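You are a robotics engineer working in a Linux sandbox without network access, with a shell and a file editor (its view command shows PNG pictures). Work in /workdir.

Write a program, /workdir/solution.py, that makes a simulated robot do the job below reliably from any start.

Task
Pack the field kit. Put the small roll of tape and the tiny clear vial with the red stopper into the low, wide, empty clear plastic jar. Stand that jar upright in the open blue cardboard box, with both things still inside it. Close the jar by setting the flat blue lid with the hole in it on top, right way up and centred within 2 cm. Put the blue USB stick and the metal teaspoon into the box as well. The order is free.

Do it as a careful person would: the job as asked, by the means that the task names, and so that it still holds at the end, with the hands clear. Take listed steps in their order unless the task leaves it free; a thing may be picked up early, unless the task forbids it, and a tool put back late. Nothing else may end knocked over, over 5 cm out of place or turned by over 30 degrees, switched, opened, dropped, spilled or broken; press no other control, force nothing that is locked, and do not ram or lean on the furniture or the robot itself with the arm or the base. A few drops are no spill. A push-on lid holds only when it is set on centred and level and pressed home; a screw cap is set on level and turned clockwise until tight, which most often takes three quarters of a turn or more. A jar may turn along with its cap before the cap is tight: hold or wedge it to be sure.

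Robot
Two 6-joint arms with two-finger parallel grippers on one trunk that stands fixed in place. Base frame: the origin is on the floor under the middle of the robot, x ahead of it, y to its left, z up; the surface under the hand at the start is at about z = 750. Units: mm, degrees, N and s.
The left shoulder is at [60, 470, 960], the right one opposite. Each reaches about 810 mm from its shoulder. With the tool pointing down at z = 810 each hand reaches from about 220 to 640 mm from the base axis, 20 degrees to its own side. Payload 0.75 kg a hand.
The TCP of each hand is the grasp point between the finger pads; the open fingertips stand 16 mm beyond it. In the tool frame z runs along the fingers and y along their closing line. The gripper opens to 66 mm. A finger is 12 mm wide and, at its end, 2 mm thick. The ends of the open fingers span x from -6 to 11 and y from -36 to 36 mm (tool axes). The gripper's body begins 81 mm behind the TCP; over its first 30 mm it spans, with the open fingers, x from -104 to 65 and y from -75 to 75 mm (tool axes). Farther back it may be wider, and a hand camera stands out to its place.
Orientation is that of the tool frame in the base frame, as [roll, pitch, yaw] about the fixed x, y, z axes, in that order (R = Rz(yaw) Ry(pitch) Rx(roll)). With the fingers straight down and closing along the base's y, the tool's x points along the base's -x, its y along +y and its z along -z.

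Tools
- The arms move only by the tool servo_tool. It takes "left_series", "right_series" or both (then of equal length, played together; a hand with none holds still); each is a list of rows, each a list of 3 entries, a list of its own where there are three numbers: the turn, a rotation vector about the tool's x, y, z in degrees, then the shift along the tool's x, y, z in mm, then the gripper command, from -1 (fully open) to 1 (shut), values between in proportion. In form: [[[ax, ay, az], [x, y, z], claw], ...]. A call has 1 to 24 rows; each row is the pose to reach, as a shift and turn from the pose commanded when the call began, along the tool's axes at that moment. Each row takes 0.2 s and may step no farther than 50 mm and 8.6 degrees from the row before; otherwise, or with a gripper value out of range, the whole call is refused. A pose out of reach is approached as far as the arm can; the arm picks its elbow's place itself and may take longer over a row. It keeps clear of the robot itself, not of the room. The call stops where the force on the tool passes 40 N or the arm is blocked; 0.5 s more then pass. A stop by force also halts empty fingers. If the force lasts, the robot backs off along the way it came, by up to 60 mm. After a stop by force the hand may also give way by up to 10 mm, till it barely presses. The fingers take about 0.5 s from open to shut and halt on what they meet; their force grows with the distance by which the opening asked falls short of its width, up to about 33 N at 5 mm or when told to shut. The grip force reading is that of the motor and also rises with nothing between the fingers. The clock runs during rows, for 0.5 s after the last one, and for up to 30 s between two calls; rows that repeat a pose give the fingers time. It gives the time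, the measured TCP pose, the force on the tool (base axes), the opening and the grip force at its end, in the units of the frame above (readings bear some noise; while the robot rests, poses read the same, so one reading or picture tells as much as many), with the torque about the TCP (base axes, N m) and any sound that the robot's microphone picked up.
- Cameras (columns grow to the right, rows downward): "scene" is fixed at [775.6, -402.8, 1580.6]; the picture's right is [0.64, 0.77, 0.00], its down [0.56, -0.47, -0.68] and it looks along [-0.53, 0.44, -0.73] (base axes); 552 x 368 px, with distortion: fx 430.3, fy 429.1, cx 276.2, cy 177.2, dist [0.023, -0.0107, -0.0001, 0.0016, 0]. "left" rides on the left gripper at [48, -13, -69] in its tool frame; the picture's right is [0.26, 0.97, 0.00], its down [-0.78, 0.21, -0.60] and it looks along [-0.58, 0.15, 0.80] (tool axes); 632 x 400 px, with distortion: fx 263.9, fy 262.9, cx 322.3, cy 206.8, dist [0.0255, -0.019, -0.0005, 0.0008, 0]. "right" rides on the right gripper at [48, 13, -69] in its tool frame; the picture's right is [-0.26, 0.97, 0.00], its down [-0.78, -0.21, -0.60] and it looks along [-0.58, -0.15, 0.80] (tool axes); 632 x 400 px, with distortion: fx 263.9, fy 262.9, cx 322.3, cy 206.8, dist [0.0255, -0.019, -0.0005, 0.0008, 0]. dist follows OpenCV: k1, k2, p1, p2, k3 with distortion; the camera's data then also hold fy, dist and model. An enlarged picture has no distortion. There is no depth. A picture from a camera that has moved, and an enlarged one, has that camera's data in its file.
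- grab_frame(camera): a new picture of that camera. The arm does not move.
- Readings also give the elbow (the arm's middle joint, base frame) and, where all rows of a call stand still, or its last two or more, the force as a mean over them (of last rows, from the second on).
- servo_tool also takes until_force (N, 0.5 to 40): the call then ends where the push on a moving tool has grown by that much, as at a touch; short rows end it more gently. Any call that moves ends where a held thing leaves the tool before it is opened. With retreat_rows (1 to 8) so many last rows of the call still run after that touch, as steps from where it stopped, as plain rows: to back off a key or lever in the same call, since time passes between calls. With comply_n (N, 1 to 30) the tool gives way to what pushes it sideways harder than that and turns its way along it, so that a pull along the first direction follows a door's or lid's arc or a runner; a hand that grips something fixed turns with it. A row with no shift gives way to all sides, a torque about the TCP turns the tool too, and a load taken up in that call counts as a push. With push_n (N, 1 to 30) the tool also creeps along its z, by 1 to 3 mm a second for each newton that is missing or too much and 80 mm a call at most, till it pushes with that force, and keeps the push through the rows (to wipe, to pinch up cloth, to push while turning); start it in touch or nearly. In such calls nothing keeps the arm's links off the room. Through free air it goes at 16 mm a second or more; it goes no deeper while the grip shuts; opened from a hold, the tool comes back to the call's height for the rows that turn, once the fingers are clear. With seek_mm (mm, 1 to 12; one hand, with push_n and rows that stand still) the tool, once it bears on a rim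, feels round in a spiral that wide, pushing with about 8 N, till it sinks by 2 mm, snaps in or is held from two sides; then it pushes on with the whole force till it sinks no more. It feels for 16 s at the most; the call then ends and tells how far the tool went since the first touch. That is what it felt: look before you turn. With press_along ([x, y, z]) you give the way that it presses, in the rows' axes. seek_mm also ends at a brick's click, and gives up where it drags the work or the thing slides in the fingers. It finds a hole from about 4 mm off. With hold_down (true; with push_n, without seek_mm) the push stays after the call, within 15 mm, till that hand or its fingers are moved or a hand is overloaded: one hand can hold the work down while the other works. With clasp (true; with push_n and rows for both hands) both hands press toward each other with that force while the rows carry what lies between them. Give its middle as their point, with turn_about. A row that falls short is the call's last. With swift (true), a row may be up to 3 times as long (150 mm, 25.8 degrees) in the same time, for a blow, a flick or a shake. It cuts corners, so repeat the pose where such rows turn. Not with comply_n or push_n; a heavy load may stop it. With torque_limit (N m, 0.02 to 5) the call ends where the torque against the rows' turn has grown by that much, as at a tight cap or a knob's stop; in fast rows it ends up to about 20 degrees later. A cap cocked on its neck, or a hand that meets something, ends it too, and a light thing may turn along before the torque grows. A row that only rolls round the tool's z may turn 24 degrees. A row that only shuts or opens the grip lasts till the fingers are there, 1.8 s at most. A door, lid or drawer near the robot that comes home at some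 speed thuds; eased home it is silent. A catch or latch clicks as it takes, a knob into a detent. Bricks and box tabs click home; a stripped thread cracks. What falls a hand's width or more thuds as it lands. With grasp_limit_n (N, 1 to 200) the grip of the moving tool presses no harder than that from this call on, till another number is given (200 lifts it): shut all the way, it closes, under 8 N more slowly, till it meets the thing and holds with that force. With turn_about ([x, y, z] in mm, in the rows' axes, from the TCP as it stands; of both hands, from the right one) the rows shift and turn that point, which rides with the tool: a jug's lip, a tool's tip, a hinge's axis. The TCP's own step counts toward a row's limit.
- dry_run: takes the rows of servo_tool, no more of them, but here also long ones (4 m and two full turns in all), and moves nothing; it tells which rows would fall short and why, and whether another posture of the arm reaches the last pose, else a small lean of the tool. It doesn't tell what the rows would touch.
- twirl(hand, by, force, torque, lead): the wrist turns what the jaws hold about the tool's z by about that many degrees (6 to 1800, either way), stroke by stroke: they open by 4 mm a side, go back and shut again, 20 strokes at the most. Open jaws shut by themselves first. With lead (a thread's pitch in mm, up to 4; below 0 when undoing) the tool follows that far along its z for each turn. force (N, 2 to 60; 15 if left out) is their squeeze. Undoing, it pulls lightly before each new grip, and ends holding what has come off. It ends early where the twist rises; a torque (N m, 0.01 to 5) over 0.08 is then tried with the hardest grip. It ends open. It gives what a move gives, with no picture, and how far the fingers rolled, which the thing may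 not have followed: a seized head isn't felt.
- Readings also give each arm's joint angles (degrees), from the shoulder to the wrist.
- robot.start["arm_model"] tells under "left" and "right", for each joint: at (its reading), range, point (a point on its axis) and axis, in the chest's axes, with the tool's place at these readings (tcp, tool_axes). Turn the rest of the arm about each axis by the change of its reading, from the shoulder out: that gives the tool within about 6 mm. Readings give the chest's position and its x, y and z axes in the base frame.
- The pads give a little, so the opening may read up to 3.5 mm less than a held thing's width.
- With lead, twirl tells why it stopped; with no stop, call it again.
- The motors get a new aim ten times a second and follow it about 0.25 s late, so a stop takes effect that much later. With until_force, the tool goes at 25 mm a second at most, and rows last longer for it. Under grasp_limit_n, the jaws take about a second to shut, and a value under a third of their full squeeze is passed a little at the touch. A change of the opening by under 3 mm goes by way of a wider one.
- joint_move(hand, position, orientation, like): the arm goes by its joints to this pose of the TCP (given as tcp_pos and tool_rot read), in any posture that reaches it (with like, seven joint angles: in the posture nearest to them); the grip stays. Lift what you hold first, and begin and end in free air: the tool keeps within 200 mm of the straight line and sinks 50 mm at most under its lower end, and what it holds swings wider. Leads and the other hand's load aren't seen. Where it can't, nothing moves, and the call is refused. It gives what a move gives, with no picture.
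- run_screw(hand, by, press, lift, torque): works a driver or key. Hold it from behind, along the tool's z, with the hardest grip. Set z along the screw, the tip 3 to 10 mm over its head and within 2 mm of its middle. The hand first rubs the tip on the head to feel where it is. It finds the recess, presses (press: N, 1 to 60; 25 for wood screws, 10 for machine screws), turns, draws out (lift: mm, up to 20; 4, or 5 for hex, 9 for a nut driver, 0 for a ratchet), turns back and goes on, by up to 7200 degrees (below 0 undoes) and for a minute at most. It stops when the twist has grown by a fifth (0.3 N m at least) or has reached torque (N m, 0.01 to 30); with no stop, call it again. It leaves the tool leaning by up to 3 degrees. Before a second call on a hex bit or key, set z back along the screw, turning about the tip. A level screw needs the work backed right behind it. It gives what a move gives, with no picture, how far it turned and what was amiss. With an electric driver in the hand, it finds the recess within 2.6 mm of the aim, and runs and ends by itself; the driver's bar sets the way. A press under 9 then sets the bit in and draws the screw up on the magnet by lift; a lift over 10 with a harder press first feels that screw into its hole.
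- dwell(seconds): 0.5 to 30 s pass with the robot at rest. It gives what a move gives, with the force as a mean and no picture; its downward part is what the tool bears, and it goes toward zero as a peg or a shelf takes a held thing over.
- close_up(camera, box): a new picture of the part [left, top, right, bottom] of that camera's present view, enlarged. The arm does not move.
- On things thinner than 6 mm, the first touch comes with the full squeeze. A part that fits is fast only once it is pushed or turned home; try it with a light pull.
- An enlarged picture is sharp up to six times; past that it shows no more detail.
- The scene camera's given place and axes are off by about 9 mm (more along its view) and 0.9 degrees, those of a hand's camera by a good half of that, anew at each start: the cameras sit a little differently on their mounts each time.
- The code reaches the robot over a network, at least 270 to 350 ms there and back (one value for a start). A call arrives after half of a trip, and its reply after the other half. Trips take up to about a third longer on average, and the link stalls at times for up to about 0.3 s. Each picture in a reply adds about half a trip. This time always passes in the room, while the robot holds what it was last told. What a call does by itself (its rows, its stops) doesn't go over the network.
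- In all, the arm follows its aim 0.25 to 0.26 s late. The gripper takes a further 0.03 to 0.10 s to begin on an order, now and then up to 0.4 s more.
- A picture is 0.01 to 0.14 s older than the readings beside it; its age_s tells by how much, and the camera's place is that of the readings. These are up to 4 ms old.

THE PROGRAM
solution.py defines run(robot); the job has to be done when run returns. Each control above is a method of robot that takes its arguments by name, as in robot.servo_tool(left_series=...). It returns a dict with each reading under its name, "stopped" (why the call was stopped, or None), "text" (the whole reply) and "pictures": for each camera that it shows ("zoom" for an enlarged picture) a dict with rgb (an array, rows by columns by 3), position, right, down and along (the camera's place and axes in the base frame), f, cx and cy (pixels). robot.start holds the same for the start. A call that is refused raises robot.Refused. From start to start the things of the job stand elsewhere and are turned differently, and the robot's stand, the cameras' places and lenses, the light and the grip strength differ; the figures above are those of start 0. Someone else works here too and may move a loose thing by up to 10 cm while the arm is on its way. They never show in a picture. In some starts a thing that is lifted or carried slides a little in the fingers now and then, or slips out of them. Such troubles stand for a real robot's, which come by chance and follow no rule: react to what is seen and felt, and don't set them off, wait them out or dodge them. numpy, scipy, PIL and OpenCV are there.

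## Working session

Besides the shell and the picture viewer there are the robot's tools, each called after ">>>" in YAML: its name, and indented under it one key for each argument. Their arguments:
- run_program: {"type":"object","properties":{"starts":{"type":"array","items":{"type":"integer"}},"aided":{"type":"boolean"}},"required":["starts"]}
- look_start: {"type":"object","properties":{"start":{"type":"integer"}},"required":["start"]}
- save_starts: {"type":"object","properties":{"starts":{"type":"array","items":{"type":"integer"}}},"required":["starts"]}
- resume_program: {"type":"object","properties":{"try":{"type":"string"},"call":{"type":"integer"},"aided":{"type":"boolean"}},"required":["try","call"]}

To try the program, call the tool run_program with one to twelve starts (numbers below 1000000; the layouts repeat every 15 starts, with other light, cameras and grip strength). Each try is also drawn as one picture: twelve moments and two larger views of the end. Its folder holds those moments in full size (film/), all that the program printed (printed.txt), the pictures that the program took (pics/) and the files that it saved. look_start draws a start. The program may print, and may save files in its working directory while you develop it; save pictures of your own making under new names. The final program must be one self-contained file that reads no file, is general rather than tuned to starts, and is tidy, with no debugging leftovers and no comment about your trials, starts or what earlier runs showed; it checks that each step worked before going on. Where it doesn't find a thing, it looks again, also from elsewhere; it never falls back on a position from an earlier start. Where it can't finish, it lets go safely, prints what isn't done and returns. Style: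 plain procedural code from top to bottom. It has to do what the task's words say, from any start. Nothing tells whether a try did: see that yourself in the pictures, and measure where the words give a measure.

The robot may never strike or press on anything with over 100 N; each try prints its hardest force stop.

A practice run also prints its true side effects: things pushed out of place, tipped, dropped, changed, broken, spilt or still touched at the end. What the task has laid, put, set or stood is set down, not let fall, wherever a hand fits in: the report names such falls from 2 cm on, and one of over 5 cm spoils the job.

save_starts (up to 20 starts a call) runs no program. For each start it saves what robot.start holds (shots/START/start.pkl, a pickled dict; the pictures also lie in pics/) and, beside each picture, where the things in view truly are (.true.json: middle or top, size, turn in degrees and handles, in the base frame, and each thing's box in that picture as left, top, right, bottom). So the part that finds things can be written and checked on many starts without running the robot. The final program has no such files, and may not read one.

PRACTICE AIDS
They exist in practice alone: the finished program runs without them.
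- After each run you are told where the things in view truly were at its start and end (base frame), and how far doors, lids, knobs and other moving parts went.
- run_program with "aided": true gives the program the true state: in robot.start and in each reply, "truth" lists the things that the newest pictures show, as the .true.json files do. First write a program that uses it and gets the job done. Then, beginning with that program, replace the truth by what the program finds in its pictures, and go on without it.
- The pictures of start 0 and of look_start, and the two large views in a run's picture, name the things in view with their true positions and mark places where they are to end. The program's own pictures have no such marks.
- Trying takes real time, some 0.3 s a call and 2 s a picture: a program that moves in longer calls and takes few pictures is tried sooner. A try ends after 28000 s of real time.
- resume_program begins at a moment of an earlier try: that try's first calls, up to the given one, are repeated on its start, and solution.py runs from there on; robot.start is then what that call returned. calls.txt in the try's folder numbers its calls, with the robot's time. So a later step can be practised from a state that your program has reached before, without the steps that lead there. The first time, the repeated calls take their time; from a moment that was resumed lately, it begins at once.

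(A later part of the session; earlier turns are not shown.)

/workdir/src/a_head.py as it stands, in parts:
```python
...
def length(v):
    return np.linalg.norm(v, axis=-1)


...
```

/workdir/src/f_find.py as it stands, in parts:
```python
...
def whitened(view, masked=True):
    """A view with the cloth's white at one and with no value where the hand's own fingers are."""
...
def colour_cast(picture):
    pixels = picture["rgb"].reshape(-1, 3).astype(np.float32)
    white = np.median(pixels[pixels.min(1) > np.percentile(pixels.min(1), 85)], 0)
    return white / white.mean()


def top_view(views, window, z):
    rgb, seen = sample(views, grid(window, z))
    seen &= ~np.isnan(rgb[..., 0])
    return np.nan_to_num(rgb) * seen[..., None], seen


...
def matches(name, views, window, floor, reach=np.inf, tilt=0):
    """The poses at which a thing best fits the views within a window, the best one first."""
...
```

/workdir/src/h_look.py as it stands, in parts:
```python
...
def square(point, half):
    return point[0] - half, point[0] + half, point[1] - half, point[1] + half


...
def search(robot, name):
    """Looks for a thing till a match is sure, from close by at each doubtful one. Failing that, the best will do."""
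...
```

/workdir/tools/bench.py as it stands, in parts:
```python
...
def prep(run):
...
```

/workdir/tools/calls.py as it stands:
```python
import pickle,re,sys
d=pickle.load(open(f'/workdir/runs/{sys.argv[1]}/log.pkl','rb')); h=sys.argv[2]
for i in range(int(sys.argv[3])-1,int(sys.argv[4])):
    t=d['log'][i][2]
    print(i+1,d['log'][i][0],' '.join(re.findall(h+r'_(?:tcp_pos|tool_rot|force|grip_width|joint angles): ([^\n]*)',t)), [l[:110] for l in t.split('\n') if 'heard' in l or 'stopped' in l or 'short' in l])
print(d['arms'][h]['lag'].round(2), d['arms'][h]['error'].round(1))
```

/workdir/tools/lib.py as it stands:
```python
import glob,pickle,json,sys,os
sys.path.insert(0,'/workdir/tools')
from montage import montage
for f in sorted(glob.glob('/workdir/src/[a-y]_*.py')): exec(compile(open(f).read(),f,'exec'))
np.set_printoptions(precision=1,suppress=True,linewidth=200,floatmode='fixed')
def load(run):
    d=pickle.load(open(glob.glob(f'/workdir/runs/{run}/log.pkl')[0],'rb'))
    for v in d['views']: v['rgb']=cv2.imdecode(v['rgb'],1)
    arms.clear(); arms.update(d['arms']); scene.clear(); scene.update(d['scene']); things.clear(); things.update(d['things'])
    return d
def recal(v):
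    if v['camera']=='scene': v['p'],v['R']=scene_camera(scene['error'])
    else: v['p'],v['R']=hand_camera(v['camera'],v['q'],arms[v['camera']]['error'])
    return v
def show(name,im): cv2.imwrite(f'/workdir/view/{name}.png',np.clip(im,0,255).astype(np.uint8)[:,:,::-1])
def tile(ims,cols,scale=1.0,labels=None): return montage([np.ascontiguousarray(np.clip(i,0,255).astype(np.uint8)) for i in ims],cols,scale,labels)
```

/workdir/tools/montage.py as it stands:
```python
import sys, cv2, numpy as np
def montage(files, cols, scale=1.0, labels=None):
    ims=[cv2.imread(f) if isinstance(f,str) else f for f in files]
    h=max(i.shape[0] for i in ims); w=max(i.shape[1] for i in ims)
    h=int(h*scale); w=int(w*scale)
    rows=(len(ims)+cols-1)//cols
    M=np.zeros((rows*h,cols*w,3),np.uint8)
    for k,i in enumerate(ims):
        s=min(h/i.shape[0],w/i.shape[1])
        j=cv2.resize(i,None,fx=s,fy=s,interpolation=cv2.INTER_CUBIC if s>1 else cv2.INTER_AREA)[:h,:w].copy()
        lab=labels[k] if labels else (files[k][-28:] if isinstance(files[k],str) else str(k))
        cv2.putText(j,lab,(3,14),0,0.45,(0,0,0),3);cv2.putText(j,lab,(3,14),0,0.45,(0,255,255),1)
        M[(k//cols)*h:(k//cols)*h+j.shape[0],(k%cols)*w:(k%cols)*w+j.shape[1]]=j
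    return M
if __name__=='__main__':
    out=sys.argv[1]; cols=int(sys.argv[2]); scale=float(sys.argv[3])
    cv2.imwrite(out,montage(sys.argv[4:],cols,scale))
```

>>> save_starts:
  starts: [260,261,262,263,264,265,266,267,268,269,270,271,272,273,274,275,276,277,278,279]

```text
shots/260: start.pkl, pics/000_scene.true.json, pics/000_right.true.json, pics/000_left.true.json
shots/261: start.pkl, pics/000_scene.true.json, pics/000_right.true.json, pics/000_left.true.json
shots/262: start.pkl, pics/000_scene.true.json, pics/000_right.true.json, pics/000_left.true.json
shots/263: start.pkl, pics/000_scene.true.json, pics/000_right.true.json, pics/000_left.true.json
shots/264: start.pkl, pics/000_scene.true.json, pics/000_right.true.json, pics/000_left.true.json
shots/265: start.pkl, pics/000_scene.true.json, pics/000_right.true.json, pics/000_left.true.json
shots/266: start.pkl, pics/000_scene.true.json, pics/000_right.true.json, pics/000_left.true.json
shots/267: start.pkl, pics/000_scene.true.json, pics/000_right.true.json, pics/000_left.true.json
shots/268: start.pkl, pics/000_scene.true.json, pics/000_right.true.json, pics/000_left.true.json
shots/269: start.pkl, pics/000_scene.true.json, pics/000_right.true.json, pics/000_left.true.json
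shots/270: start.pkl, pics/000_scene.true.json, pics/000_right.true.json, pics/000_left.true.json
shots/271: start.pkl, pics/000_scene.true.json, pics/000_right.true.json, pics/000_left.true.json
shots/272: start.pkl, pics/000_scene.true.json, pics/000_right.true.json, pics/000_left.true.json
shots/273: start.pkl, pics/000_scene.true.json, pics/000_right.true.json, pics/000_left.true.json
shots/274: start.pkl, pics/000_scene.true.json, pics/000_right.true.json, pics/000_left.true.json
shots/275: start.pkl, pics/000_scene.true.json, pics/000_right.true.json, pics/000_left.true.json
shots/276: start.pkl, pics/000_scene.true.json, pics/000_right.true.json, pics/000_left.true.json
shots/277: start.pkl, pics/000_scene.true.json, pics/000_right.true.json, pics/000_left.true.json
shots/278: start.pkl, pics/000_scene.true.json, pics/000_right.true.json, pics/000_left.true.json
shots/279: start.pkl, pics/000_scene.true.json, pics/000_right.true.json, pics/000_left.true.json
```

```bash
cd /workdir/tools && cat > t53.py <<'EOF'
from lib import *
rows=[]
def stats(pic):
    rgb=pic['rgb'].astype(np.float32); g=rgb.mean(2); w=np.percentile(g,92); c=colour_cast(pic)
    lap=cv2.filter2D(g,-1,np.array([[1,-2,1],[-2,4,-2],[1,-2,1]],np.float32))
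    noise=np.percentile(np.abs(lap),25)/6/0.32
    grad=np.hypot(cv2.Sobel(g,cv2.CV_32F,1,0),cv2.Sobel(g,cv2.CV_32F,0,1))/8
    return [c[0]-c[2],c[1]-1,w,noise,np.percentile(grad,98)/w,(rgb.max(2)>=254).mean()]
for f in sorted(glob.glob('../shots/*/start.pkl')):
    s=int(f.split('/')[2]); d=pickle.load(open(f,'rb'))
    for c,pic in d['pictures'].items(): rows.append((s,c,stats(pic),pic.get('position'),pic['f']))
for kind in (('scene',),('left','right')):
    R=[r for r in rows if r[1] in kind]; A=np.array([r[2] for r in R]); print(kind,len(R))
    for k,n in enumerate(('r-b','green','white','noise','sharp','clip')):
        o=np.argsort(A[:,k]); f=lambda i:'%d%s:%.2f'%(R[i][0],R[i][1][0],A[i,k])
        print(' ',n,'low',*map(f,o[:4]),'| med %.2f'%np.median(A[:,k]),'| high',*map(f,o[-5:]))
R=[r for r in rows if r[1]=='scene']
res=np.array([length(np.array(r[3])-[350,0,750])/r[4] for r in R]); el=np.array([np.degrees(np.arctan2(r[3][2]-750,length(np.array(r[3][:2])-[350,0]))) for r in R])
print('mm/px',[(R[i][0],round(res[i],1)) for i in np.argsort(res)[-6:]],np.median(res)); print('elev',[(R[i][0],round(el[i])) for i in np.argsort(el)[:6]]); print('x',[(R[i][0],np.round(R[i][3]).tolist()) for i in np.argsort([r[3][0] for r in R])[:6]])
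EOF
python3 t53.py
```

```text
('scene',) 95
  r-b low 274s:-0.04 265s:-0.02 228s:-0.01 210s:-0.01 | med 0.10 | high 3s:0.18 245s:0.19 6s:0.20 7s:0.21 214s:0.21
  green low 274s:-0.02 234s:-0.02 260s:-0.02 214s:-0.01 | med 0.00 | high 242s:0.01 229s:0.02 243s:0.02 261s:0.02 272s:0.02
  white low 212s:165.33 223s:170.67 248s:172.33 7s:173.00 | med 198.33 | high 233s:233.67 13s:236.67 208s:241.00 218s:245.00 267s:252.67
  noise low 3s:0.87 259s:0.87 213s:0.87 271s:1.04 | med 1.22 | high 229s:1.39 272s:1.39 279s:1.56 203s:1.56 205s:1.56
  sharp low 218s:0.33 267s:0.33 259s:0.33 222s:0.33 | med 0.40 | high 200s:0.45 236s:0.46 244s:0.46 239s:0.46 210s:0.46
  clip low 0s:0.00 204s:0.00 219s:0.00 223s:0.00 | med 0.02 | high 214s:0.07 233s:0.08 218s:0.09 208s:0.09 267s:0.09
('left', 'right') 190
  r-b low 279r:-0.03 274r:-0.02 231r:-0.01 222r:-0.01 | med 0.10 | high 229l:0.21 6r:0.21 214r:0.23 261l:0.25 203r:0.25
  green low 231r:-0.03 203r:-0.03 276r:-0.02 228l:-0.01 | med 0.01 | high 272l:0.03 211l:0.03 239l:0.03 277r:0.03 235r:0.04
  white low 260r:157.67 212r:168.00 268r:170.00 205r:170.67 | med 209.67 | high 208l:244.33 218l:247.00 204l:247.67 264l:248.33 265r:249.67
  noise low 231l:0.69 2r:0.69 270l:0.69 242r:0.69 | med 0.87 | high 241l:1.22 254l:1.22 211l:1.22 273l:1.22 2l:1.22
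  sharp low 2r:0.21 230r:0.23 270l:0.23 260l:0.23 | med 0.30 | high 241l:0.38 236r:0.38 278r:0.38 246r:0.39 201r:0.39
  clip low 0r:0.00 0l:0.00 1l:0.00 12r:0.00 | med 0.00 | high 253l:0.11 222l:0.12 218l:0.12 264l:0.13 204l:0.13
mm/px [(235, np.float64(2.5)), (224, np.float64(2.6)), (7, np.float64(2.6)), (203, np.float64(2.6)), (258, np.float64(2.6)), (204, np.float64(2.7))] 2.1818865903101097
elev [(251, 35), (213, 35), (241, 37), (257, 39), (216, 40), (273, 40)]
x [(247, [-217.0, 416.0, 1483.0]), (245, [-214.0, 430.0, 1404.0]), (243, [-191.0, 336.0, 1538.0]), (264, [-185.0, 371.0, 1577.0]), (241, [256.0, 759.0, 1325.0]), (213, [276.0, 808.0, 1327.0])]
```

>>> run_program:
  starts: [88,267,218,204,260,203,247,245,251,213,264,241]

```text
start 88: the program ran to its end; ended at 662 s after 260 calls; force stops 0; side effects: none; picture: runs/026_start88/film.png
truly, at the start (base frame, mm): tape roll middle [358.0, 114.0, 759.0], turned 90.0 degrees; collecting jar middle [565.0, 182.0, 778.0], turned -90.0 degrees; small vial middle [485.0, 146.0, 757.0], turned 0.0 degrees; kit box inside top [326.0, -56.0, 752.0], turned 167.0 degrees; jar lid middle [271.0, 107.0, 757.0], turned -148.0 degrees; usb stick middle [396.0, 183.0, 754.0], turned -152.0 degrees; open kit box middle [326.0, -56.0, 776.0], turned 167.0 degrees; teaspoon middle [341.0, -252.0, 757.0], turned 157.0 degrees; foam disc middle [533.0, -14.0, 767.0], turned 83.0 degrees; filter tube middle [548.0, -16.0, 769.0], turned 83.0 degrees; filter pad middle [543.0, -15.0, 764.0], turned 84.0 degrees; quartz sand sachet middle [541.0, 49.0, 759.0]; filter tube middle [599.0, -22.0, 769.0], turned 83.0 degrees; enamel dish middle [601.0, -103.0, 756.0], turned -90.0 degrees; filter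 tube middle [613.0, 36.0, 769.0], turned -39.0 degrees; vial stopper middle [485.0, 171.0, 758.0], turned 0.0 degrees
truly, at the end (base frame, mm): tape roll middle [283.0, -32.0, 765.0], turned 77.0 degrees; collecting jar middle [276.0, -35.0, 777.0], turned -176.0 degrees; small vial middle [279.0, -36.0, 778.0], turned 139.0 degrees; kit box inside top [326.0, -56.0, 752.0], turned 167.0 degrees; jar lid middle [278.0, -36.0, 807.0], turned -159.0 degrees; usb stick middle [378.0, -93.0, 756.0], turned -62.0 degrees; open kit box middle [326.0, -56.0, 776.0], turned 167.0 degrees; teaspoon middle [342.0, -60.0, 759.0], turned 24.0 degrees; sponge middle [505.0, -670.0, 766.0]; porcelain sand sachet middle [525.0, 261.0, 758.0]; small bag middle [600.0, 383.0, 753.0], turned -94.0 degrees
truly, parts that move: salt jar clasp turns from 0 (shut) to 155 (open) degrees: 155 at the start, 155 to 155 on the way, 155 at the end
p:spoon p:stick p:jar p:tape p:vial p:lid The kit is packed.

start 267: the program ran to its end; ended at 754 s after 306 calls; force stops 0; side effects: none; picture: runs/026_start267/film.png
truly, at the start (base frame, mm): tape roll middle [240.0, 244.0, 759.0], turned 152.0 degrees; collecting jar middle [565.0, 182.0, 778.0], turned -90.0 degrees; small vial middle [485.0, 146.0, 757.0], turned 0.0 degrees; kit box inside top [323.0, -129.0, 752.0], turned 171.0 degrees; jar lid middle [295.0, 142.0, 757.0], turned 158.0 degrees; usb stick middle [399.0, 128.0, 754.0], turned 141.0 degrees; open kit box middle [323.0, -129.0, 776.0], turned 171.0 degrees; teaspoon middle [408.0, -259.0, 757.0], turned 11.0 degrees; foam disc middle [533.0, -14.0, 767.0], turned 83.0 degrees; filter tube middle [548.0, -16.0, 769.0], turned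 83.0 degrees; filter pad middle [543.0, -15.0, 764.0], turned 84.0 degrees; quartz sand sachet middle [541.0, 49.0, 759.0]; filter tube middle [599.0, -22.0, 769.0], turned 83.0 degrees; enamel dish middle [601.0, -103.0, 756.0], turned -90.0 degrees; filter tube middle [613.0, 36.0, 769.0], turned -39.0 degrees; salt jar clasp middle [659.0, -170.0, 782.0], turned to 155.0 degrees (shut 0.0, open 155.0)
truly, at the end (base frame, mm): tape roll middle [281.0, -105.0, 765.0], turned -170.0 degrees; collecting jar middle [272.0, -103.0, 777.0], turned -140.0 degrees; small vial middle [275.0, -104.0, 778.0], turned 32.0 degrees; kit box inside top [323.0, -129.0, 752.0], turned 171.0 degrees; jar lid middle [272.0, -104.0, 806.0], turned 136.0 degrees; usb stick middle [323.0, -106.0, 756.0], turned 74.0 degrees; open kit box middle [323.0, -129.0, 776.0], turned 171.0 degrees; teaspoon middle [340.0, -134.0, 759.0], turned 26.0 degrees; sponge middle [505.0, -670.0, 766.0]; porcelain sand sachet middle [525.0, 261.0, 758.0]; vial stopper middle [262.0, -83.0, 778.0], turned 32.0 degrees
truly, parts that move: salt jar clasp turns from 0 (shut) to 155 (open) degrees: 155 at the start, 155 to 155 on the way, 155 at the end; lamp head turns from 0 (shut) to 45 (open) degrees: -0 at the start, -0 to -0 on the way, -0 at the end
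p:spoon p:stick p:jar p:tape p:vial p:lid The kit is packed.

start 218: the program ran to its end; ended at 689 s after 279 calls; force stops 0; side effects: none; picture: runs/026_start218/film.png
truly, at the start (base frame, mm): tape roll middle [420.0, 253.0, 759.0], turned 133.0 degrees; collecting jar middle [615.0, 132.0, 778.0], turned -90.0 degrees; small vial middle [535.0, 96.0, 757.0], turned 0.0 degrees; kit box inside top [401.0, -88.0, 752.0], turned 2.0 degrees; jar lid middle [266.0, 40.0, 757.0], turned -22.0 degrees; usb stick middle [466.0, 68.0, 754.0], turned 92.0 degrees; open kit box middle [401.0, -88.0, 776.0], turned 2.0 degrees; teaspoon middle [427.0, -276.0, 757.0], turned 126.0 degrees; vial stopper middle [535.0, 121.0, 758.0], turned 0.0 degrees; porcelain sand sachet middle [575.0, 211.0, 758.0]; quartz sand sachet middle [591.0, -1.0, 759.0]; funnel middle [637.0, 48.0, 772.0], turned -90.0 degrees; foam disc middle [583.0, -64.0, 767.0], turned 83.0 degrees; filter tube middle [598.0, -66.0, 769.0], turned 83.0 degrees; cutting mat middle [659.0, 85.0, 751.0], turned -90.0 degrees; filter pad middle [593.0, -65.0, 764.0], turned 84.0 degrees
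truly, at the end (base frame, mm): tape roll middle [344.0, -81.0, 765.0], turned -28.0 degrees; collecting jar middle [352.0, -74.0, 777.0], turned 174.0 degrees; small vial middle [351.0, -73.0, 778.0], turned 18.0 degrees; kit box inside top [401.0, -88.0, 752.0], turned 2.0 degrees; jar lid middle [353.0, -73.0, 807.0], turned -33.0 degrees; usb stick middle [462.0, -112.0, 756.0], turned -23.0 degrees; open kit box middle [401.0, -88.0, 776.0], turned 2.0 degrees; teaspoon middle [416.0, -92.0, 759.0], turned 38.0 degrees
truly, parts that move: salt jar clasp turns from 0 (shut) to 155 (open) degrees: 155 at the start, 155 to 155 on the way, 155 at the end; lamp head turns from 0 (shut) to 45 (open) degrees: -0 at the start, -0 to -0 on the way, -0 at the end
p:spoon p:stick p:jar p:tape p:vial p:lid The kit is packed.

start 204: the program ran to its end; ended at 743 s after 300 calls; force stops 0; side effects: none; picture: runs/026_start204/film.png
truly, at the start (base frame, mm): tape roll middle [263.0, 331.0, 759.0], turned 179.0 degrees; collecting jar middle [565.0, 182.0, 778.0], turned -90.0 degrees; small vial middle [485.0, 146.0, 757.0], turned 0.0 degrees; kit box inside top [315.0, -61.0, 752.0], turned -8.0 degrees; jar lid middle [367.0, 106.0, 757.0], turned 129.0 degrees; usb stick middle [368.0, 206.0, 754.0], turned 103.0 degrees; open kit box middle [315.0, -61.0, 776.0], turned -8.0 degrees; teaspoon middle [252.0, -300.0, 757.0], turned -26.0 degrees; foam disc middle [533.0, -14.0, 767.0], turned 83.0 degrees; filter tube middle [548.0, -16.0, 769.0], turned 83.0 degrees; filter pad middle [543.0, -16.0, 764.0], turned 84.0 degrees; porcelain sand sachet middle [525.0, 260.0, 758.0]; lamp head middle [605.0, 380.0, 1303.0], turned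 to -0.0 degrees (shut 0.0, open 45.0); quartz sand sachet middle [541.0, 49.0, 759.0]; small bag middle [600.0, 383.0, 753.0], turned -94.0 degrees; filter tube middle [599.0, -23.0, 769.0], turned 83.0 degrees
truly, at the end (base frame, mm): tape roll middle [262.0, -37.0, 765.0], turned 146.0 degrees; collecting jar middle [272.0, -39.0, 777.0], turned -134.0 degrees; small vial middle [268.0, -38.0, 778.0], turned -67.0 degrees; kit box inside top [315.0, -61.0, 752.0], turned -8.0 degrees; jar lid middle [271.0, -38.0, 804.0], turned 113.0 degrees; usb stick middle [321.0, -42.0, 756.0], turned -116.0 degrees; open kit box middle [315.0, -61.0, 776.0], turned -8.0 degrees; teaspoon middle [338.0, -73.0, 759.0], turned 16.0 degrees; sponge middle [505.0, -670.0, 766.0]; porcelain sand sachet middle [525.0, 260.0, 758.0]; small bag middle [600.0, 383.0, 753.0], turned -94.0 degrees
truly, parts that move: lamp head turns from 0 (shut) to 45 (open) degrees: -0 at the start, -0 to -0 on the way, -0 at the end; salt jar clasp turns from 0 (shut) to 155 (open) degrees: 155 at the start, 155 to 155 on the way, 155 at the end
s:spoon p:spoon p:stick p:jar p:tape p:vial p:lid The kit is packed.

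start 260: the program ran to its end; ended at 836 s after 346 calls; force stops 0; side effects: none; picture: runs/026_start260/film.png
truly, at the start (base frame, mm): tape roll middle [303.0, 262.0, 759.0], turned 63.0 degrees; collecting jar middle [565.0, 132.0, 778.0], turned -90.0 degrees; small vial middle [485.0, 96.0, 757.0], turned 0.0 degrees; kit box inside top [325.0, -168.0, 752.0], turned -91.0 degrees; jar lid middle [262.0, 43.0, 757.0], turned -126.0 degrees; usb stick middle [403.0, 123.0, 754.0], turned -29.0 degrees; open kit box middle [325.0, -168.0, 776.0], turned -91.0 degrees; teaspoon middle [285.0, -360.0, 757.0], turned -95.0 degrees; vial stopper middle [485.0, 121.0, 758.0], turned 0.0 degrees; porcelain sand sachet middle [525.0, 211.0, 758.0]; foam disc middle [533.0, -64.0, 767.0], turned 83.0 degrees; filter tube middle [548.0, -66.0, 769.0], turned 83.0 degrees; filter pad middle [543.0, -65.0, 764.0], turned 84.0 degrees; funnel middle [587.0, 48.0, 772.0], turned -90.0 degrees; quartz sand sachet middle [541.0, -1.0, 759.0]; granite sachet middle [637.0, 219.0, 760.0]
truly, at the end (base frame, mm): tape roll middle [308.0, -119.0, 765.0], turned 110.0 degrees; collecting jar middle [315.0, -112.0, 777.0], turned -126.0 degrees; small vial middle [312.0, -117.0, 778.0], turned -18.0 degrees; kit box inside top [325.0, -168.0, 752.0], turned -91.0 degrees; jar lid middle [315.0, -112.0, 804.0], turned -135.0 degrees; usb stick middle [350.0, -229.0, 756.0], turned -43.0 degrees; open kit box middle [325.0, -168.0, 776.0], turned -91.0 degrees; teaspoon middle [323.0, -191.0, 759.0], turned -127.0 degrees; sponge middle [505.0, -720.0, 766.0]; porcelain sand sachet middle [525.0, 211.0, 758.0]; small bag middle [600.0, 333.0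, 753.0], turned -94.0 degrees
truly, parts that move: salt jar clasp turns from 0 (shut) to 155 (open) degrees: 155 at the start, 155 to 155 on the way, 155 at the end
p:spoon p:stick p:left p:stick p:jar p:tape p:vial p:lid p:lid s:lid The kit is packed.

start 203: the program ran to its end; ended at 810 s after 331 calls; force stops 0; side effects: none; picture: runs/026_start203/film.png
truly, at the start (base frame, mm): tape roll middle [420.0, 253.0, 759.0], turned 133.0 degrees; collecting jar middle [615.0, 132.0, 778.0], turned -90.0 degrees; small vial middle [535.0, 96.0, 757.0], turned 0.0 degrees; kit box inside top [401.0, -88.0, 752.0], turned 2.0 degrees; jar lid middle [266.0, 40.0, 757.0], turned -22.0 degrees; usb stick middle [466.0, 68.0, 754.0], turned 92.0 degrees; open kit box middle [401.0, -88.0, 776.0], turned 2.0 degrees; teaspoon middle [427.0, -276.0, 757.0], turned 126.0 degrees; vial stopper middle [535.0, 121.0, 758.0], turned 0.0 degrees; porcelain sand sachet middle [575.0, 210.0, 758.0]; quartz sand sachet middle [591.0, -1.0, 759.0]; funnel middle [637.0, 48.0, 772.0], turned -90.0 degrees; cutting mat middle [659.0, 85.0, 751.0], turned -90.0 degrees; foam disc middle [583.0, -64.0, 767.0], turned 83.0 degrees; filter tube middle [598.0, -66.0, 769.0], turned 83.0 degrees; granite sachet middle [687.0, 219.0, 760.0]
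truly, at the end (base frame, mm): tape roll middle [360.0, -72.0, 765.0], turned -45.0 degrees; collecting jar middle [350.0, -75.0, 777.0], turned -178.0 degrees; small vial middle [355.0, -74.0, 778.0], turned 67.0 degrees; kit box inside top [401.0, -88.0, 752.0], turned 2.0 degrees; jar lid middle [351.0, -74.0, 807.0], turned -33.0 degrees; usb stick middle [462.0, -111.0, 756.0], turned -35.0 degrees; open kit box middle [401.0, -88.0, 776.0], turned 2.0 degrees; teaspoon middle [418.0, -89.0, 759.0], turned 38.0 degrees
truly, parts that move: salt jar clasp turns from 0 (shut) to 155 (open) degrees: 155 at the start, 155 to 155 on the way, 155 at the end; lamp head turns from 0 (shut) to 45 (open) degrees: -0 at the start, -0 to -0 on the way, -0 at the end
p:spoon p:stick p:stick p:stick s:stick p:jar p:tape p:vial p:lid The kit is packed.

start 247: the program ran to its end; ended at 716 s after 281 calls; force stops 0; side effects: none; picture: runs/026_start247/film.png
truly, at the start (base frame, mm): tape roll middle [277.0, 331.0, 759.0], turned -70.0 degrees; collecting jar middle [565.0, 182.0, 778.0], turned -90.0 degrees; small vial middle [485.0, 146.0, 757.0], turned 0.0 degrees; kit box inside top [341.0, -72.0, 752.0], turned -163.0 degrees; jar lid middle [333.0, 92.0, 757.0], turned -17.0 degrees; usb stick middle [393.0, 181.0, 754.0], turned 21.0 degrees; open kit box middle [341.0, -72.0, 776.0], turned -163.0 degrees; teaspoon middle [319.0, -220.0, 757.0], turned -155.0 degrees; foam disc middle [533.0, -14.0, 767.0], turned 83.0 degrees; filter tube middle [548.0, -16.0, 769.0], turned 83.0 degrees; filter pad middle [543.0, -16.0, 764.0], turned 84.0 degrees; quartz sand sachet middle [541.0, 49.0, 759.0]; filter tube middle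 [599.0, -23.0, 769.0], turned 83.0 degrees; enamel dish middle [600.0, -103.0, 756.0], turned -90.0 degrees; vial stopper middle [485.0, 171.0, 758.0], turned 0.0 degrees; filter tube middle [613.0, 35.0, 769.0], turned -39.0 degrees
truly, at the end (base frame, mm): tape roll middle [289.0, -83.0, 765.0], turned -38.0 degrees; collecting jar middle [289.0, -75.0, 777.0], turned -108.0 degrees; small vial middle [289.0, -84.0, 778.0], turned -18.0 degrees; kit box inside top [341.0, -72.0, 752.0], turned -163.0 degrees; jar lid middle [291.0, -74.0, 807.0], turned -22.0 degrees; usb stick middle [341.0, -55.0, 756.0], turned 90.0 degrees; open kit box middle [341.0, -72.0, 776.0], turned -163.0 degrees; teaspoon middle [364.0, -80.0, 759.0], turned 41.0 degrees; sponge middle [505.0, -670.0, 766.0]
truly, parts that move: salt jar clasp turns from 0 (shut) to 155 (open) degrees: 155 at the start, 155 to 155 on the way, 155 at the end
p:spoon p:stick p:jar p:tape p:vial p:lid The kit is packed.

start 245: the program ran to its end; ended at 809 s after 322 calls; force stops 0; side effects: none; picture: runs/026_start245/film.png
truly, at the start (base frame, mm): tape roll middle [303.0, 262.0, 759.0], turned 63.0 degrees; collecting jar middle [565.0, 132.0, 778.0], turned -90.0 degrees; small vial middle [485.0, 96.0, 757.0], turned 0.0 degrees; kit box inside top [325.0, -168.0, 752.0], turned -91.0 degrees; jar lid middle [262.0, 43.0, 757.0], turned -126.0 degrees; usb stick middle [403.0, 123.0, 754.0], turned -29.0 degrees; open kit box middle [325.0, -168.0, 776.0], turned -91.0 degrees; teaspoon middle [285.0, -360.0, 757.0], turned -95.0 degrees; vial stopper middle [485.0, 121.0, 758.0], turned 0.0 degrees; porcelain sand sachet middle [525.0, 211.0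, 758.0]; foam disc middle [533.0, -64.0, 767.0], turned 83.0 degrees; filter tube middle [548.0, -66.0, 769.0], turned 83.0 degrees; filter pad middle [543.0, -65.0, 764.0], turned 84.0 degrees; quartz sand sachet middle [541.0, -1.0, 759.0]; funnel middle [587.0, 48.0, 772.0], turned -90.0 degrees; filter tube middle [599.0, -72.0, 769.0], turned 83.0 degrees
truly, at the end (base frame, mm): tape roll middle [386.0, -69.0, 765.0], turned 114.0 degrees; collecting jar middle [376.0, -67.0, 777.0], turned -124.0 degrees; small vial middle [380.0, -68.0, 778.0], turned 29.0 degrees; kit box inside top [383.0, -125.0, 752.0], turned -95.0 degrees; jar lid middle [376.0, -66.0, 804.0], turned -148.0 degrees; usb stick middle [425.0, -69.0, 756.0], turned -71.0 degrees; open kit box middle [383.0, -125.0, 776.0], turned -95.0 degrees; teaspoon middle [380.0, -150.0, 759.0], turned -130.0 degrees; sponge middle [505.0, -720.0, 766.0]
truly, parts that move: salt jar clasp turns from 0 (shut) to 155 (open) degrees: 155 at the start, 155 to 155 on the way, 155 at the end
p:spoon p:stick p:jar p:tape p:vial p:lid The kit is packed.

start 251: the program ran to its end; ended at 654 s after 266 calls; force stops 0; side effects: none; picture: runs/026_start251/film.png
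truly, at the start (base frame, mm): tape roll middle [456.0, 413.0, 759.0], turned 103.0 degrees; collecting jar middle [615.0, 232.0, 778.0], turned -90.0 degrees; small vial middle [535.0, 196.0, 757.0], turned 0.0 degrees; kit box inside top [372.0, 11.0, 752.0], turned 0.0 degrees; jar lid middle [372.0, 141.0, 757.0], turned -178.0 degrees; usb stick middle [480.0, 234.0, 754.0], turned -44.0 degrees; open kit box middle [372.0, 11.0, 776.0], turned 0.0 degrees; teaspoon middle [397.0, -175.0, 757.0], turned -85.0 degrees; vial stopper middle [535.0, 221.0, 758.0], turned 0.0 degrees; foam disc middle [583.0, 36.0, 767.0], turned 83.0 degrees; porcelain sand sachet middle [575.0, 310.0, 758.0]; filter tube middle [598.0, 34.0, 769.0], turned 83.0 degrees; filter pad middle [593.0, 34.0, 764.0], turned 84.0 degrees; quartz sand sachet middle [591.0, 99.0, 759.0]; filter tube middle [649.0, 27.0, 769.0], turned 83.0 degrees; enamel dish middle [650.0, -53.0, 756.0], turned -90.0 degrees
truly, at the end (base frame, mm): tape roll middle [320.0, 19.0, 765.0], turned 49.0 degrees; collecting jar middle [329.0, 24.0, 777.0], turned -166.0 degrees; small vial middle [322.0, 21.0, 778.0], turned -18.0 degrees; jar lid middle [326.0, 25.0, 807.0], turned 174.0 degrees; usb stick middle [384.0, -4.0, 756.0], turned -72.0 degrees; open kit box middle [372.0, 11.0, 776.0], turned 0.0 degrees; teaspoon middle [397.0, -175.0, 757.0], turned -85.0 degrees; sponge middle [555.0, -620.0, 766.0]; porcelain sand sachet middle [575.0, 310.0, 758.0]
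truly, parts that move: salt jar clasp turns from 0 (shut) to 155 (open) degrees: 155 at the start, 155 to 155 on the way, 155 at the end
p:spoon p:spoon p:spoon p:spoon p:spoon p:spoon p:spoon p:spoon p:spoon p:spoon p:spoon p:spoon p:stick p:jar p:tape p:vial p:lid Not packed: spoon

start 213: the program ran to its end; ended at 692 s after 281 calls; force stops 0; side effects: none; picture: runs/026_start213/film.png
truly, at the start (base frame, mm): tape roll middle [257.0, 348.0, 759.0], turned -74.0 degrees; collecting jar middle [615.0, 232.0, 778.0], turned -90.0 degrees; small vial middle [535.0, 196.0, 757.0], turned 0.0 degrees; kit box inside top [408.0, 16.0, 752.0], turned 87.0 degrees; jar lid middle [279.0, 107.0, 757.0], turned -9.0 degrees; usb stick middle [422.0, 232.0, 754.0], turned 173.0 degrees; open kit box middle [408.0, 16.0, 776.0], turned 87.0 degrees; teaspoon middle [298.0, -177.0, 757.0], turned -31.0 degrees; foam disc middle [583.0, 36.0, 767.0], turned 83.0 degrees; filter tube middle [598.0, 34.0, 769.0], turned 83.0 degrees; quartz sand sachet middle [591.0, 99.0, 759.0]; filter tube middle [649.0, 27.0, 769.0], turned 83.0 degrees; enamel dish middle [650.0, -53.0, 756.0], turned -90.0 degrees; vial stopper middle [535.0, 221.0, 758.0], turned 0.0 degrees; funnel middle [637.0, 148.0, 772.0], turned -90.0 degrees; filter tube middle [663.0, 85.0, 769.0], turned -39.0 degrees
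truly, at the end (base frame, mm): tape roll middle [396.0, 68.0, 765.0], turned -96.0 degrees; collecting jar middle [404.0, 68.0, 777.0], turned 152.0 degrees; small vial middle [398.0, 70.0, 778.0], turned -66.0 degrees; jar lid middle [403.0, 69.0, 804.0], turned 5.0 degrees; usb stick middle [384.0, 19.0, 756.0], turned 159.0 degrees; open kit box middle [408.0, 16.0, 776.0], turned 87.0 degrees; teaspoon middle [408.0, -13.0, 759.0], turned -129.0 degrees; sponge middle [555.0, -620.0, 766.0]
truly, parts that move: salt jar clasp turns from 0 (shut) to 155 (open) degrees: 155 at the start, 155 to 155 on the way, 155 at the end
p:spoon p:stick p:jar p:tape p:vial p:lid The kit is packed.

start 264: the program ran to its end; ended at 811 s after 323 calls; force stops 0; side effects: none; picture: runs/026_start264/film.png
truly, at the start (base frame, mm): tape roll middle [263.0, 331.0, 759.0], turned 179.0 degrees; collecting jar middle [565.0, 182.0, 778.0], turned -90.0 degrees; small vial middle [485.0, 146.0, 757.0], turned 0.0 degrees; kit box inside top [315.0, -61.0, 752.0], turned -8.0 degrees; jar lid middle [367.0, 106.0, 757.0], turned 129.0 degrees; usb stick middle [368.0, 206.0, 754.0], turned 103.0 degrees; open kit box middle [315.0, -61.0, 776.0], turned -8.0 degrees; teaspoon middle [252.0, -300.0, 757.0], turned -26.0 degrees; vial stopper middle [485.0, 171.0, 758.0], turned 0.0 degrees; porcelain sand sachet middle [525.0, 261.0, 758.0]; funnel middle [587.0, 98.0, 772.0], turned -90.0 degrees; quartz sand sachet middle [541.0, 49.0, 759.0]; foam disc middle [533.0, -14.0, 767.0], turned 83.0 degrees; filter tube middle [548.0, -16.0, 769.0], turned 83.0 degrees; cutting mat middle [609.0, 135.0, 751.0], turned -90.0 degrees; granite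 sachet middle [637.0, 269.0, 760.0]
truly, at the end (base frame, mm): tape roll middle [263.0, -35.0, 765.0], turned 141.0 degrees; collecting jar middle [271.0, -39.0, 777.0], turned -136.0 degrees; small vial middle [264.0, -33.0, 778.0], turned -67.0 degrees; kit box inside top [315.0, -61.0, 752.0], turned -8.0 degrees; jar lid middle [271.0, -40.0, 804.0], turned 113.0 degrees; usb stick middle [323.0, -46.0, 756.0], turned -116.0 degrees; open kit box middle [315.0, -61.0, 776.0], turned -8.0 degrees; teaspoon middle [339.0, -75.0, 759.0], turned 17.0 degrees; sponge middle [505.0, -670.0, 766.0]
truly, parts that move: salt jar clasp turns from 0 (shut) to 155 (open) degrees: 155 at the start, 155 to 155 on the way, 155 at the end; soda jar clasp turns from 0 (shut) to 155 (open) degrees: 155 at the start, 155 to 155 on the way, 155 at the end
p:spoon p:spoon s:spoon p:stick p:jar p:tape p:vial p:lid The kit is packed.

start 241: the program ran to its end; ended at 1328 s after 455 calls; force stops 0; side effects: spoon was dropped, not set down; teaspoon was let fall 6 cm into its place; picture: runs/026_start241/film.png
truly, at the start (base frame, mm): tape roll middle [308.0, 304.0, 759.0], turned 21.0 degrees; collecting jar middle [615.0, 232.0, 778.0], turned -90.0 degrees; small vial middle [535.0, 196.0, 757.0], turned 0.0 degrees; kit box inside top [349.0, 42.0, 752.0], turned -177.0 degrees; jar lid middle [357.0, 197.0, 757.0], turned -67.0 degrees; usb stick middle [470.0, 233.0, 754.0], turned -18.0 degrees; open kit box middle [349.0, 42.0, 776.0], turned -177.0 degrees; teaspoon middle [395.0, -204.0, 757.0], turned -138.0 degrees; porcelain sand sachet middle [575.0, 310.0, 758.0]; vial stopper middle [535.0, 221.0, 758.0], turned 0.0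 degrees; foam disc middle [583.0, 36.0, 767.0], turned 83.0 degrees; filter tube middle [598.0, 34.0, 769.0], turned 83.0 degrees; filter pad middle [593.0, 34.0, 764.0], turned 84.0 degrees; quartz sand sachet middle [591.0, 99.0, 759.0]; small bag middle [650.0, 433.0, 753.0], turned -94.0 degrees
truly, at the end (base frame, mm): tape roll middle [290.0, 48.0, 765.0], turned -4.0 degrees; collecting jar middle [295.0, 56.0, 777.0], turned -24.0 degrees; small vial middle [291.0, 47.0, 778.0], turned -66.0 degrees; kit box inside top [349.0, 44.0, 752.0], turned -176.0 degrees; jar lid middle [295.0, 56.0, 804.0], turned -81.0 degrees; usb stick middle [351.0, 64.0, 756.0], turned -105.0 degrees; open kit box middle [349.0, 44.0, 776.0], turned -176.0 degrees; teaspoon middle [367.0, 38.0, 759.0], turned 27.0 degrees; sponge middle [555.0, -620.0, 766.0]
truly, parts that move: salt jar clasp turns from 0 (shut) to 155 (open) degrees: 155 at the start, 155 to 155 on the way, 155 at the end
s:spoon p:spoon p:spoon p:spoon s:spoon p:right p:spoon s:spoon s:spoon p:stick p:jar p:tape p:vial p:lid The kit is packed.
```

```bash
cd /workdir && ls runs | grep -c 02[2-5]; sed -n '1,/> pack stick/p' runs/026_start251/trace.txt | cut -c1-130 | head -36; echo ======; sed -n '1,/> pack jar/p' runs/026_start241/trace.txt | grep -v "sighted_anywhere spoon = None" | cut -c1-130 | head -90
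```

```text
0
calibrate left = True 
calibrate right = True 
sighted_anywhere box = 0.96 [375.4  10.4 750.0] y0 
sighted_anywhere jar = 0.67 [619.2 232.2 753.0] y0 
sighted_anywhere tape = 0.99 [460.2 413.5 750.0] y0 
sighted_anywhere lid = 0.90 [376.2 141.5 750.0] y0 
sighted_anywhere vial = 0.93 [538.5 198.0 753.0] y90 
sighted_anywhere stick = 0.74 [484.0 235.0 750.0] y317 
sighted_anywhere spoon = 0.78 [ 400.5 -174.5  750.0] y276 
> pack spoon call 63
 plan spoon = cost 2 right lean 0 tip 0 y276 
 sighted spoon = 0.65 [ 398.8 -153.8  750.0] y274 d[-1.8 20.8  0.0] v30
 pick_up spoon right = False w66.0
> pack spoon call 67
 plan spoon = cost 1 right lean 0 tip 0 y274 
 sighted spoon = 0.63 [ 401.2 -177.2  750.0] y270 d[  2.5 -23.5   0.0] v31
 pick_up spoon right = False w66.0
> pack spoon call 70
 plan spoon = cost 1 right lean 0 tip 0 y270 
 sighted spoon = 0.64 [ 399.0 -154.2  750.0] y274 d[-2.2 23.0  0.0] v32
 pick_up spoon right = False w66.0
> pack spoon call 73
 plan spoon = cost 2 right lean 0 tip 0 y274 
 sighted spoon = 0.64 [ 401.5 -177.8  750.0] y270 d[  2.5 -23.5   0.0] v33
 pick_up spoon right = False w66.0
> pack spoon call 76
 plan spoon = cost 1 right lean 0 tip 0 y270 
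 sighted spoon = 0.65 [ 398.8 -154.5  750.0] y275 d[-2.8 23.2  0.0] v34
 pick_up spoon right = False w66.0
> pack spoon call 79
 plan spoon = cost 2 right lean 0 tip 0 y275 
 sighted spoon = 0.63 [ 401.2 -177.5  750.0] y270 d[  2.5 -23.0   0.0] v35
 pick_up spoon right = False w66.0
> pack spoon call 82
 plan spoon = cost 1 right lean 0 tip 0 y270 
 sighted spoon = 0.64 [ 399.0 -154.2  750.0] y275 d[-2.2 23.2  0.0] v36
======
calibrate left = True 
calibrate right = True 
sighted_anywhere box = 0.93 [350.1  43.1 750.0] y4 
sighted_anywhere jar = 0.64 [614.0 235.2 753.0] y0 
sighted_anywhere tape = 0.98 [308.2 306.2 750.0] y0 
sighted_anywhere lid = 0.98 [357.8 199.8 750.0] y0 
sighted_anywhere vial = 0.87 [535.5 200.2 753.0] y88 
sighted_anywhere stick = 0.84 [470.0 236.0 750.0] y341 
> search spoon call 66
 sighted_anywhere spoon = 0.59 [ 394.2 -202.8  750.0] y222 
 sighted spoon = 0.76 [ 397.8 -200.0  750.0] y222 d[3.5 2.8 0.0] v70
search spoon = True 
> pack spoon call 124
 plan spoon = cost 3 right lean -5 tip 0 y222 
 sighted spoon = 0.73 [ 397.5 -200.2  750.0] y221 d[-0.2 -0.2  0.0] v71
 lower right = True w26.0 miss[ 0.4  0.2 -0.3]
 sighted spoon = None  v72
 pick_up spoon right = False w66.0
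> pack spoon call 138
 plan spoon = cost 3 right lean -5 tip 0 y221 
 sighted spoon = None  v73
 sighted spoon = None  v74
 sighted spoon = None  v75
 sighted spoon = None  v76
 forget spoon = None 
 pick_up spoon right = False w66.0
> pack spoon call 150
 > search spoon call 150
  sighted_anywhere spoon = 0.73 [ 340.2 -203.5  750.0] y217 
 search spoon = True 
 plan spoon = cost 3 right lean -5 tip 0 y217 
 sighted spoon = 0.76 [ 339.5 -201.8  750.0] y216 d[-0.8  1.8  0.0] v86
 lower right = True w26.2 miss[-1.1 -0.2 -0.4]
 sighted spoon = 0.73 [ 340.5 -202.8  750.0] y215 d[ 1.0 -1.0  0.0] v87
 lower right = True w26.2 miss[-0.6 -0.4  0.3]
 pick_up spoon right = True w5.0
 best_end right = [370.1  44.4 752.0] y40 
 take_home right = False 
 > put_aside right call 184
  best_end right = [260.0 -60.0 750.0] y180 
  let_go right = None w65.9
  forget spoon = None 
> pack spoon call 187
 > search_askew spoon call 187
 > search spoon call 209
  sighted_anywhere spoon = 1.10 [350.0  50.0 752.0] y48 
 search spoon = True 
 plan spoon = cost 2 left lean 0 tip 0 y48 
 sighted spoon = 1.02 [346.5  45.3 752.0] y48 d[-3.5 -4.8  0.0] v128
 lower left = True w26.0 miss[-0.6  1.2 -0.8]
 sighted spoon = 1.02 [346.2  45.5 752.0] y49 d[-0.2  0.2  0.0] v129
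 lower left = True w26.0 miss[ 1.2 -1.0 -0.1]
 pick_up spoon left = True w5.6
 best_end left = [370.5  38.4 752.0] y28 
 sighted spoon = 0.52 [376.6  40.7 823.5] y28 d[6.5 2.8 0.0] v131
 lower left = True w5.6 miss[-0.2 -0.1  0.9]
 let_go left = None w65.8
 take_home left = True 
 sighted spoon = 1.02 [367.1  37.8 752.0] y27 d[-3.2 -0.5 -1.0] v133
> pack stick call 280
 plan stick = cost 16 left lean -10 tip 0 y341 
 sighted stick = 0.82 [470.0 235.5 750.0] y342 d[ 0.0 -0.5  0.0] v134
 lower left = True w42.4 miss[0.6 0.2 0.5]
 sighted stick = 0.85 [470.0 235.5 750.0] y342 d[0.0 0.0 0.0] v135
 lower left = True w42.4 miss[-0.5  0.6 -0.2]
 pick_up stick left = True w17.3
 best_end left = [352.7  67.3 752.0] y256 
 sighted stick = 0.58 [355.7  79.0 823.9] y72 d[ 1.5 11.0  0.0] v137
 lower left = True w17.3 miss[-0.3  0.7  2.9]
 let_go left = None w66.0
 take_home left = True 
 sighted stick = 0.90 [351.9  67.2 752.0] y256 d[-0.5 -0.8 -2.9] v139
> pack jar call 320
```

```bash
cd /workdir/tools && python3 calls.py 026_start241 right 176 187 | cut -c1-220; python3 - <<'EOF'
from bench import *
d=prep('026_start251')
ims=[]
for n in (30,31):
    v=d['views'][n]; w=whitened(v); win=square(np.array([398.,-170]),100)
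    ms=matches('spoon',[w],win,750,45); print(n,[(round(m['score'],2),m['at'][:2].round().tolist(),round(m['yaw'])) for m in ms[:4]])
    rgb,seen=top_view([w],win,758)
    ims+=[v['rgb'],cv2.resize(np.clip(rgb*220,0,255),(400,400))]
ims=[np.pad(i,((0,0),(0,632-i.shape[1]),(0,0))) for i in ims]
show('a',tile(ims,2,0.85))
EOF
```

```text
176 servo_tool [343.7, -202.6, 777.2] [-178.2, -5.5, -147.0] [3.1, 4.4, -1.6] 26.2 [43.7, 29.8, 0.0, 106.0, -1.0, 50.0, 11.2] []
177 servo_tool [342.0, -204.4, 776.4] [-178.0, -5.9, -147.5] [-7.1, -7.3, -0.8] 26.2 [43.7, 29.7, 0.0, 106.3, -1.0, 50.2, 11.7] []
178 servo_tool [345.3, -202.4, 778.4] [-178.2, -5.4, -147.0] [0.4, 0.3, -1.6] 26.2 [43.6, 29.7, 0.0, 105.7, -1.0, 50.2, 11.1] []
179 servo_tool [342.4, -204.0, 767.3] [-178.0, -5.8, -146.9] [-7.1, -6.6, -0.2] 26.2 [43.8, 31.0, 0.0, 106.3, -1.2, 48.9, 11.3] []
180 servo_tool [342.6, -203.4, 767.7] [-178.2, -5.7, -147.0] [-4.1, -3.3, 0.5] 5.0 [43.7, 31.0, 0.0, 106.1, -0.9, 48.8, 11.1] []
181 servo_tool [344.5, -203.7, 839.3] [-177.9, -6.1, -147.3] [6.5, 6.3, -1.0] 5.0 [43.6, 22.4, 0.0, 103.7, -1.1, 60.3, 11.3] []
182 servo_tool [369.5, -89.4, 840.1] [179.9, -7.1, -49.9] [-10.7, -15.3, 0.0] 1.9 [53.7, 36.1, 0.0, 79.3, -7.5, 66.6, -73.4] []
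183 servo_tool [367.4, 37.2, 839.4] [178.1, -4.7, 35.6] [-14.9, -26.6, -1.0] 1.9 [60.0, 56.5, 0.0, 40.7, -3.7, 79.3, -155.0] []
184 servo_tool [367.2, 37.2, 839.7] [178.1, -4.7, 35.6] [7.1, 14.1, 2.8] 1.9 [60.0, 56.5, 0.0, 40.6, -3.7, 79.4, -155.0] []
185 servo_tool [367.4, 37.4, 838.9] [178.2, -4.7, 35.6] [8.2, 15.1, 2.4] 8.6 [60.0, 56.5, 0.0, 40.8, -3.7, 79.1, -155.0] []
186 servo_tool [366.8, 36.1, 857.5] [177.8, -3.9, 35.4] [1.0, 1.1, -3.3] 8.6 [60.0, 56.6, 0.0, 37.1, -3.7, 83.7, -155.0] []
187 servo_tool [366.6, 36.3, 856.3] [177.8, -3.9, 35.4] [12.8, 22.7, -0.2] 65.9 [60.0, 56.5, 0.0, 37.4, -3.7, 83.4, -155.0] []
[[-0.18 -0.08 -0.11 -0.09  0.02 -0.21]
 [ 0.19  2.45  0.67  0.1   0.16  0.23]] [-0.5  0.1  0.3  2.  -1.3 -4.7  0.2  0.4  1.3  0.1 -0.2 -1.7  0.4 -1.6
 -0.1  0.2 -0.3]
30 [(np.float64(0.66), [399.0, -154.0], 274), (np.float64(0.6), [400.0, -177.0], 272), (np.float64(0.52), [401.0, -211.0], 269), (np.float64(0.49), [399.0, -138.0], 274)]
31 [(np.float64(0.63), [400.0, -177.0], 272), (np.float64(0.61), [398.0, -152.0], 275), (np.float64(0.51), [403.0, -210.0], 267), (np.float64(0.44), [398.0, -136.0], 275)]
```

View /workdir/view/a.png

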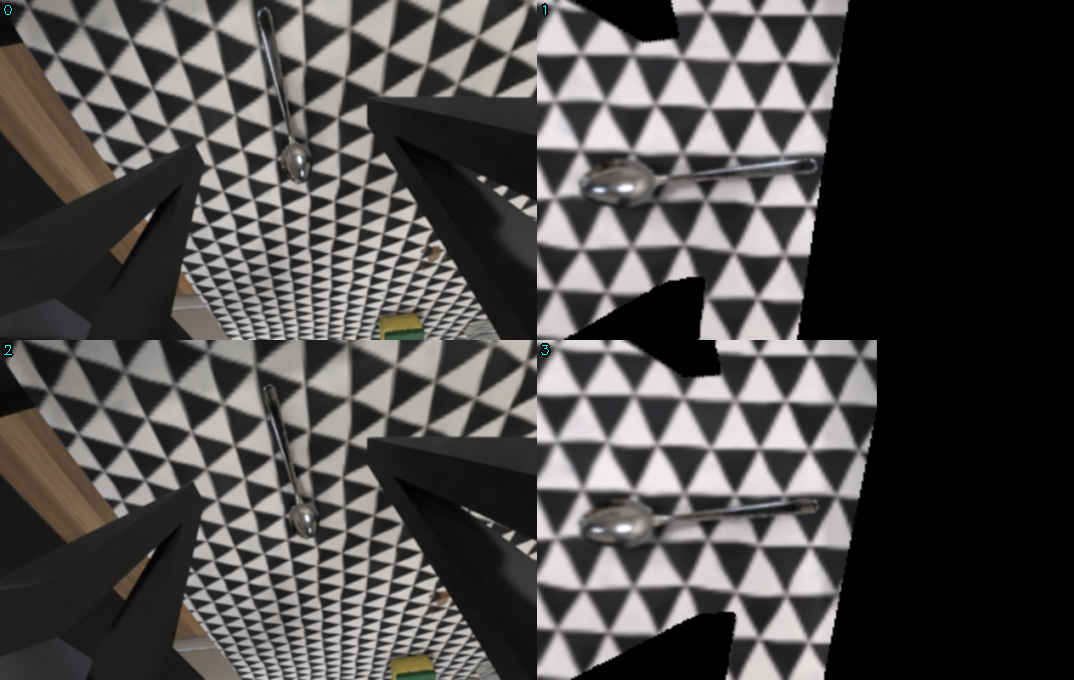

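```bash
cd /workdir/tools && cat > t54.py <<'EOF'
import pickle,re,glob
for r in sorted(glob.glob('../runs/0*_start*')):
    if r[8:11]<'008' or not glob.glob(r+'/log.pkl'): continue
    d=pickle.load(open(r+'/log.pkl','rb')); out=[]
    for h in ('left','right'):
        seq=[]
        for i,t in enumerate(d['log']):
            if t[2] and (m:=re.search(h+r'_grip_width: ([-\d.]+)',t[2])): seq.append((i+1,float(m[1]),float(re.search(h+r'_gripper_force: ([-\d.]+)',t[2])[1]),'left the tool' in t[2]))
        for a,b,c in zip(seq,seq[1:],seq[2:]):
            if a[2]>12 and b[1]<a[1]-1.2: out.append('%s%d %.1f>%.1f>%.1f%s'%(h[0],b[0],a[1],b[1],c[1],' STOP' if b[3] else ''))
    if out: print(r[8:],' | '.join(out))
EOF
timeout 550 python3 t54.py | cut -c1-260
```

```text
011_start40 r287 31.5>8.6>0.0 STOP
011_start41 r79 4.8>0.2>6.1 STOP
012_start39 l440 31.0>7.5>18.9 STOP
012_start40 r620 31.0>8.9>21.0 STOP
018_start55 l306 31.0>9.2>0.3 STOP
019_start73 l325 31.0>8.4>20.9 STOP | r86 5.3>0.0>6.2 STOP
019_start74 l302 31.3>0.1>12.2 STOP
020_start77 l293 31.3>8.6>21.1 STOP
020_start80 r87 5.6>0.2>5.9 STOP
020_start85 r88 4.8>0.0>6.0 STOP
026_start241 r182 5.0>1.9>1.9
```

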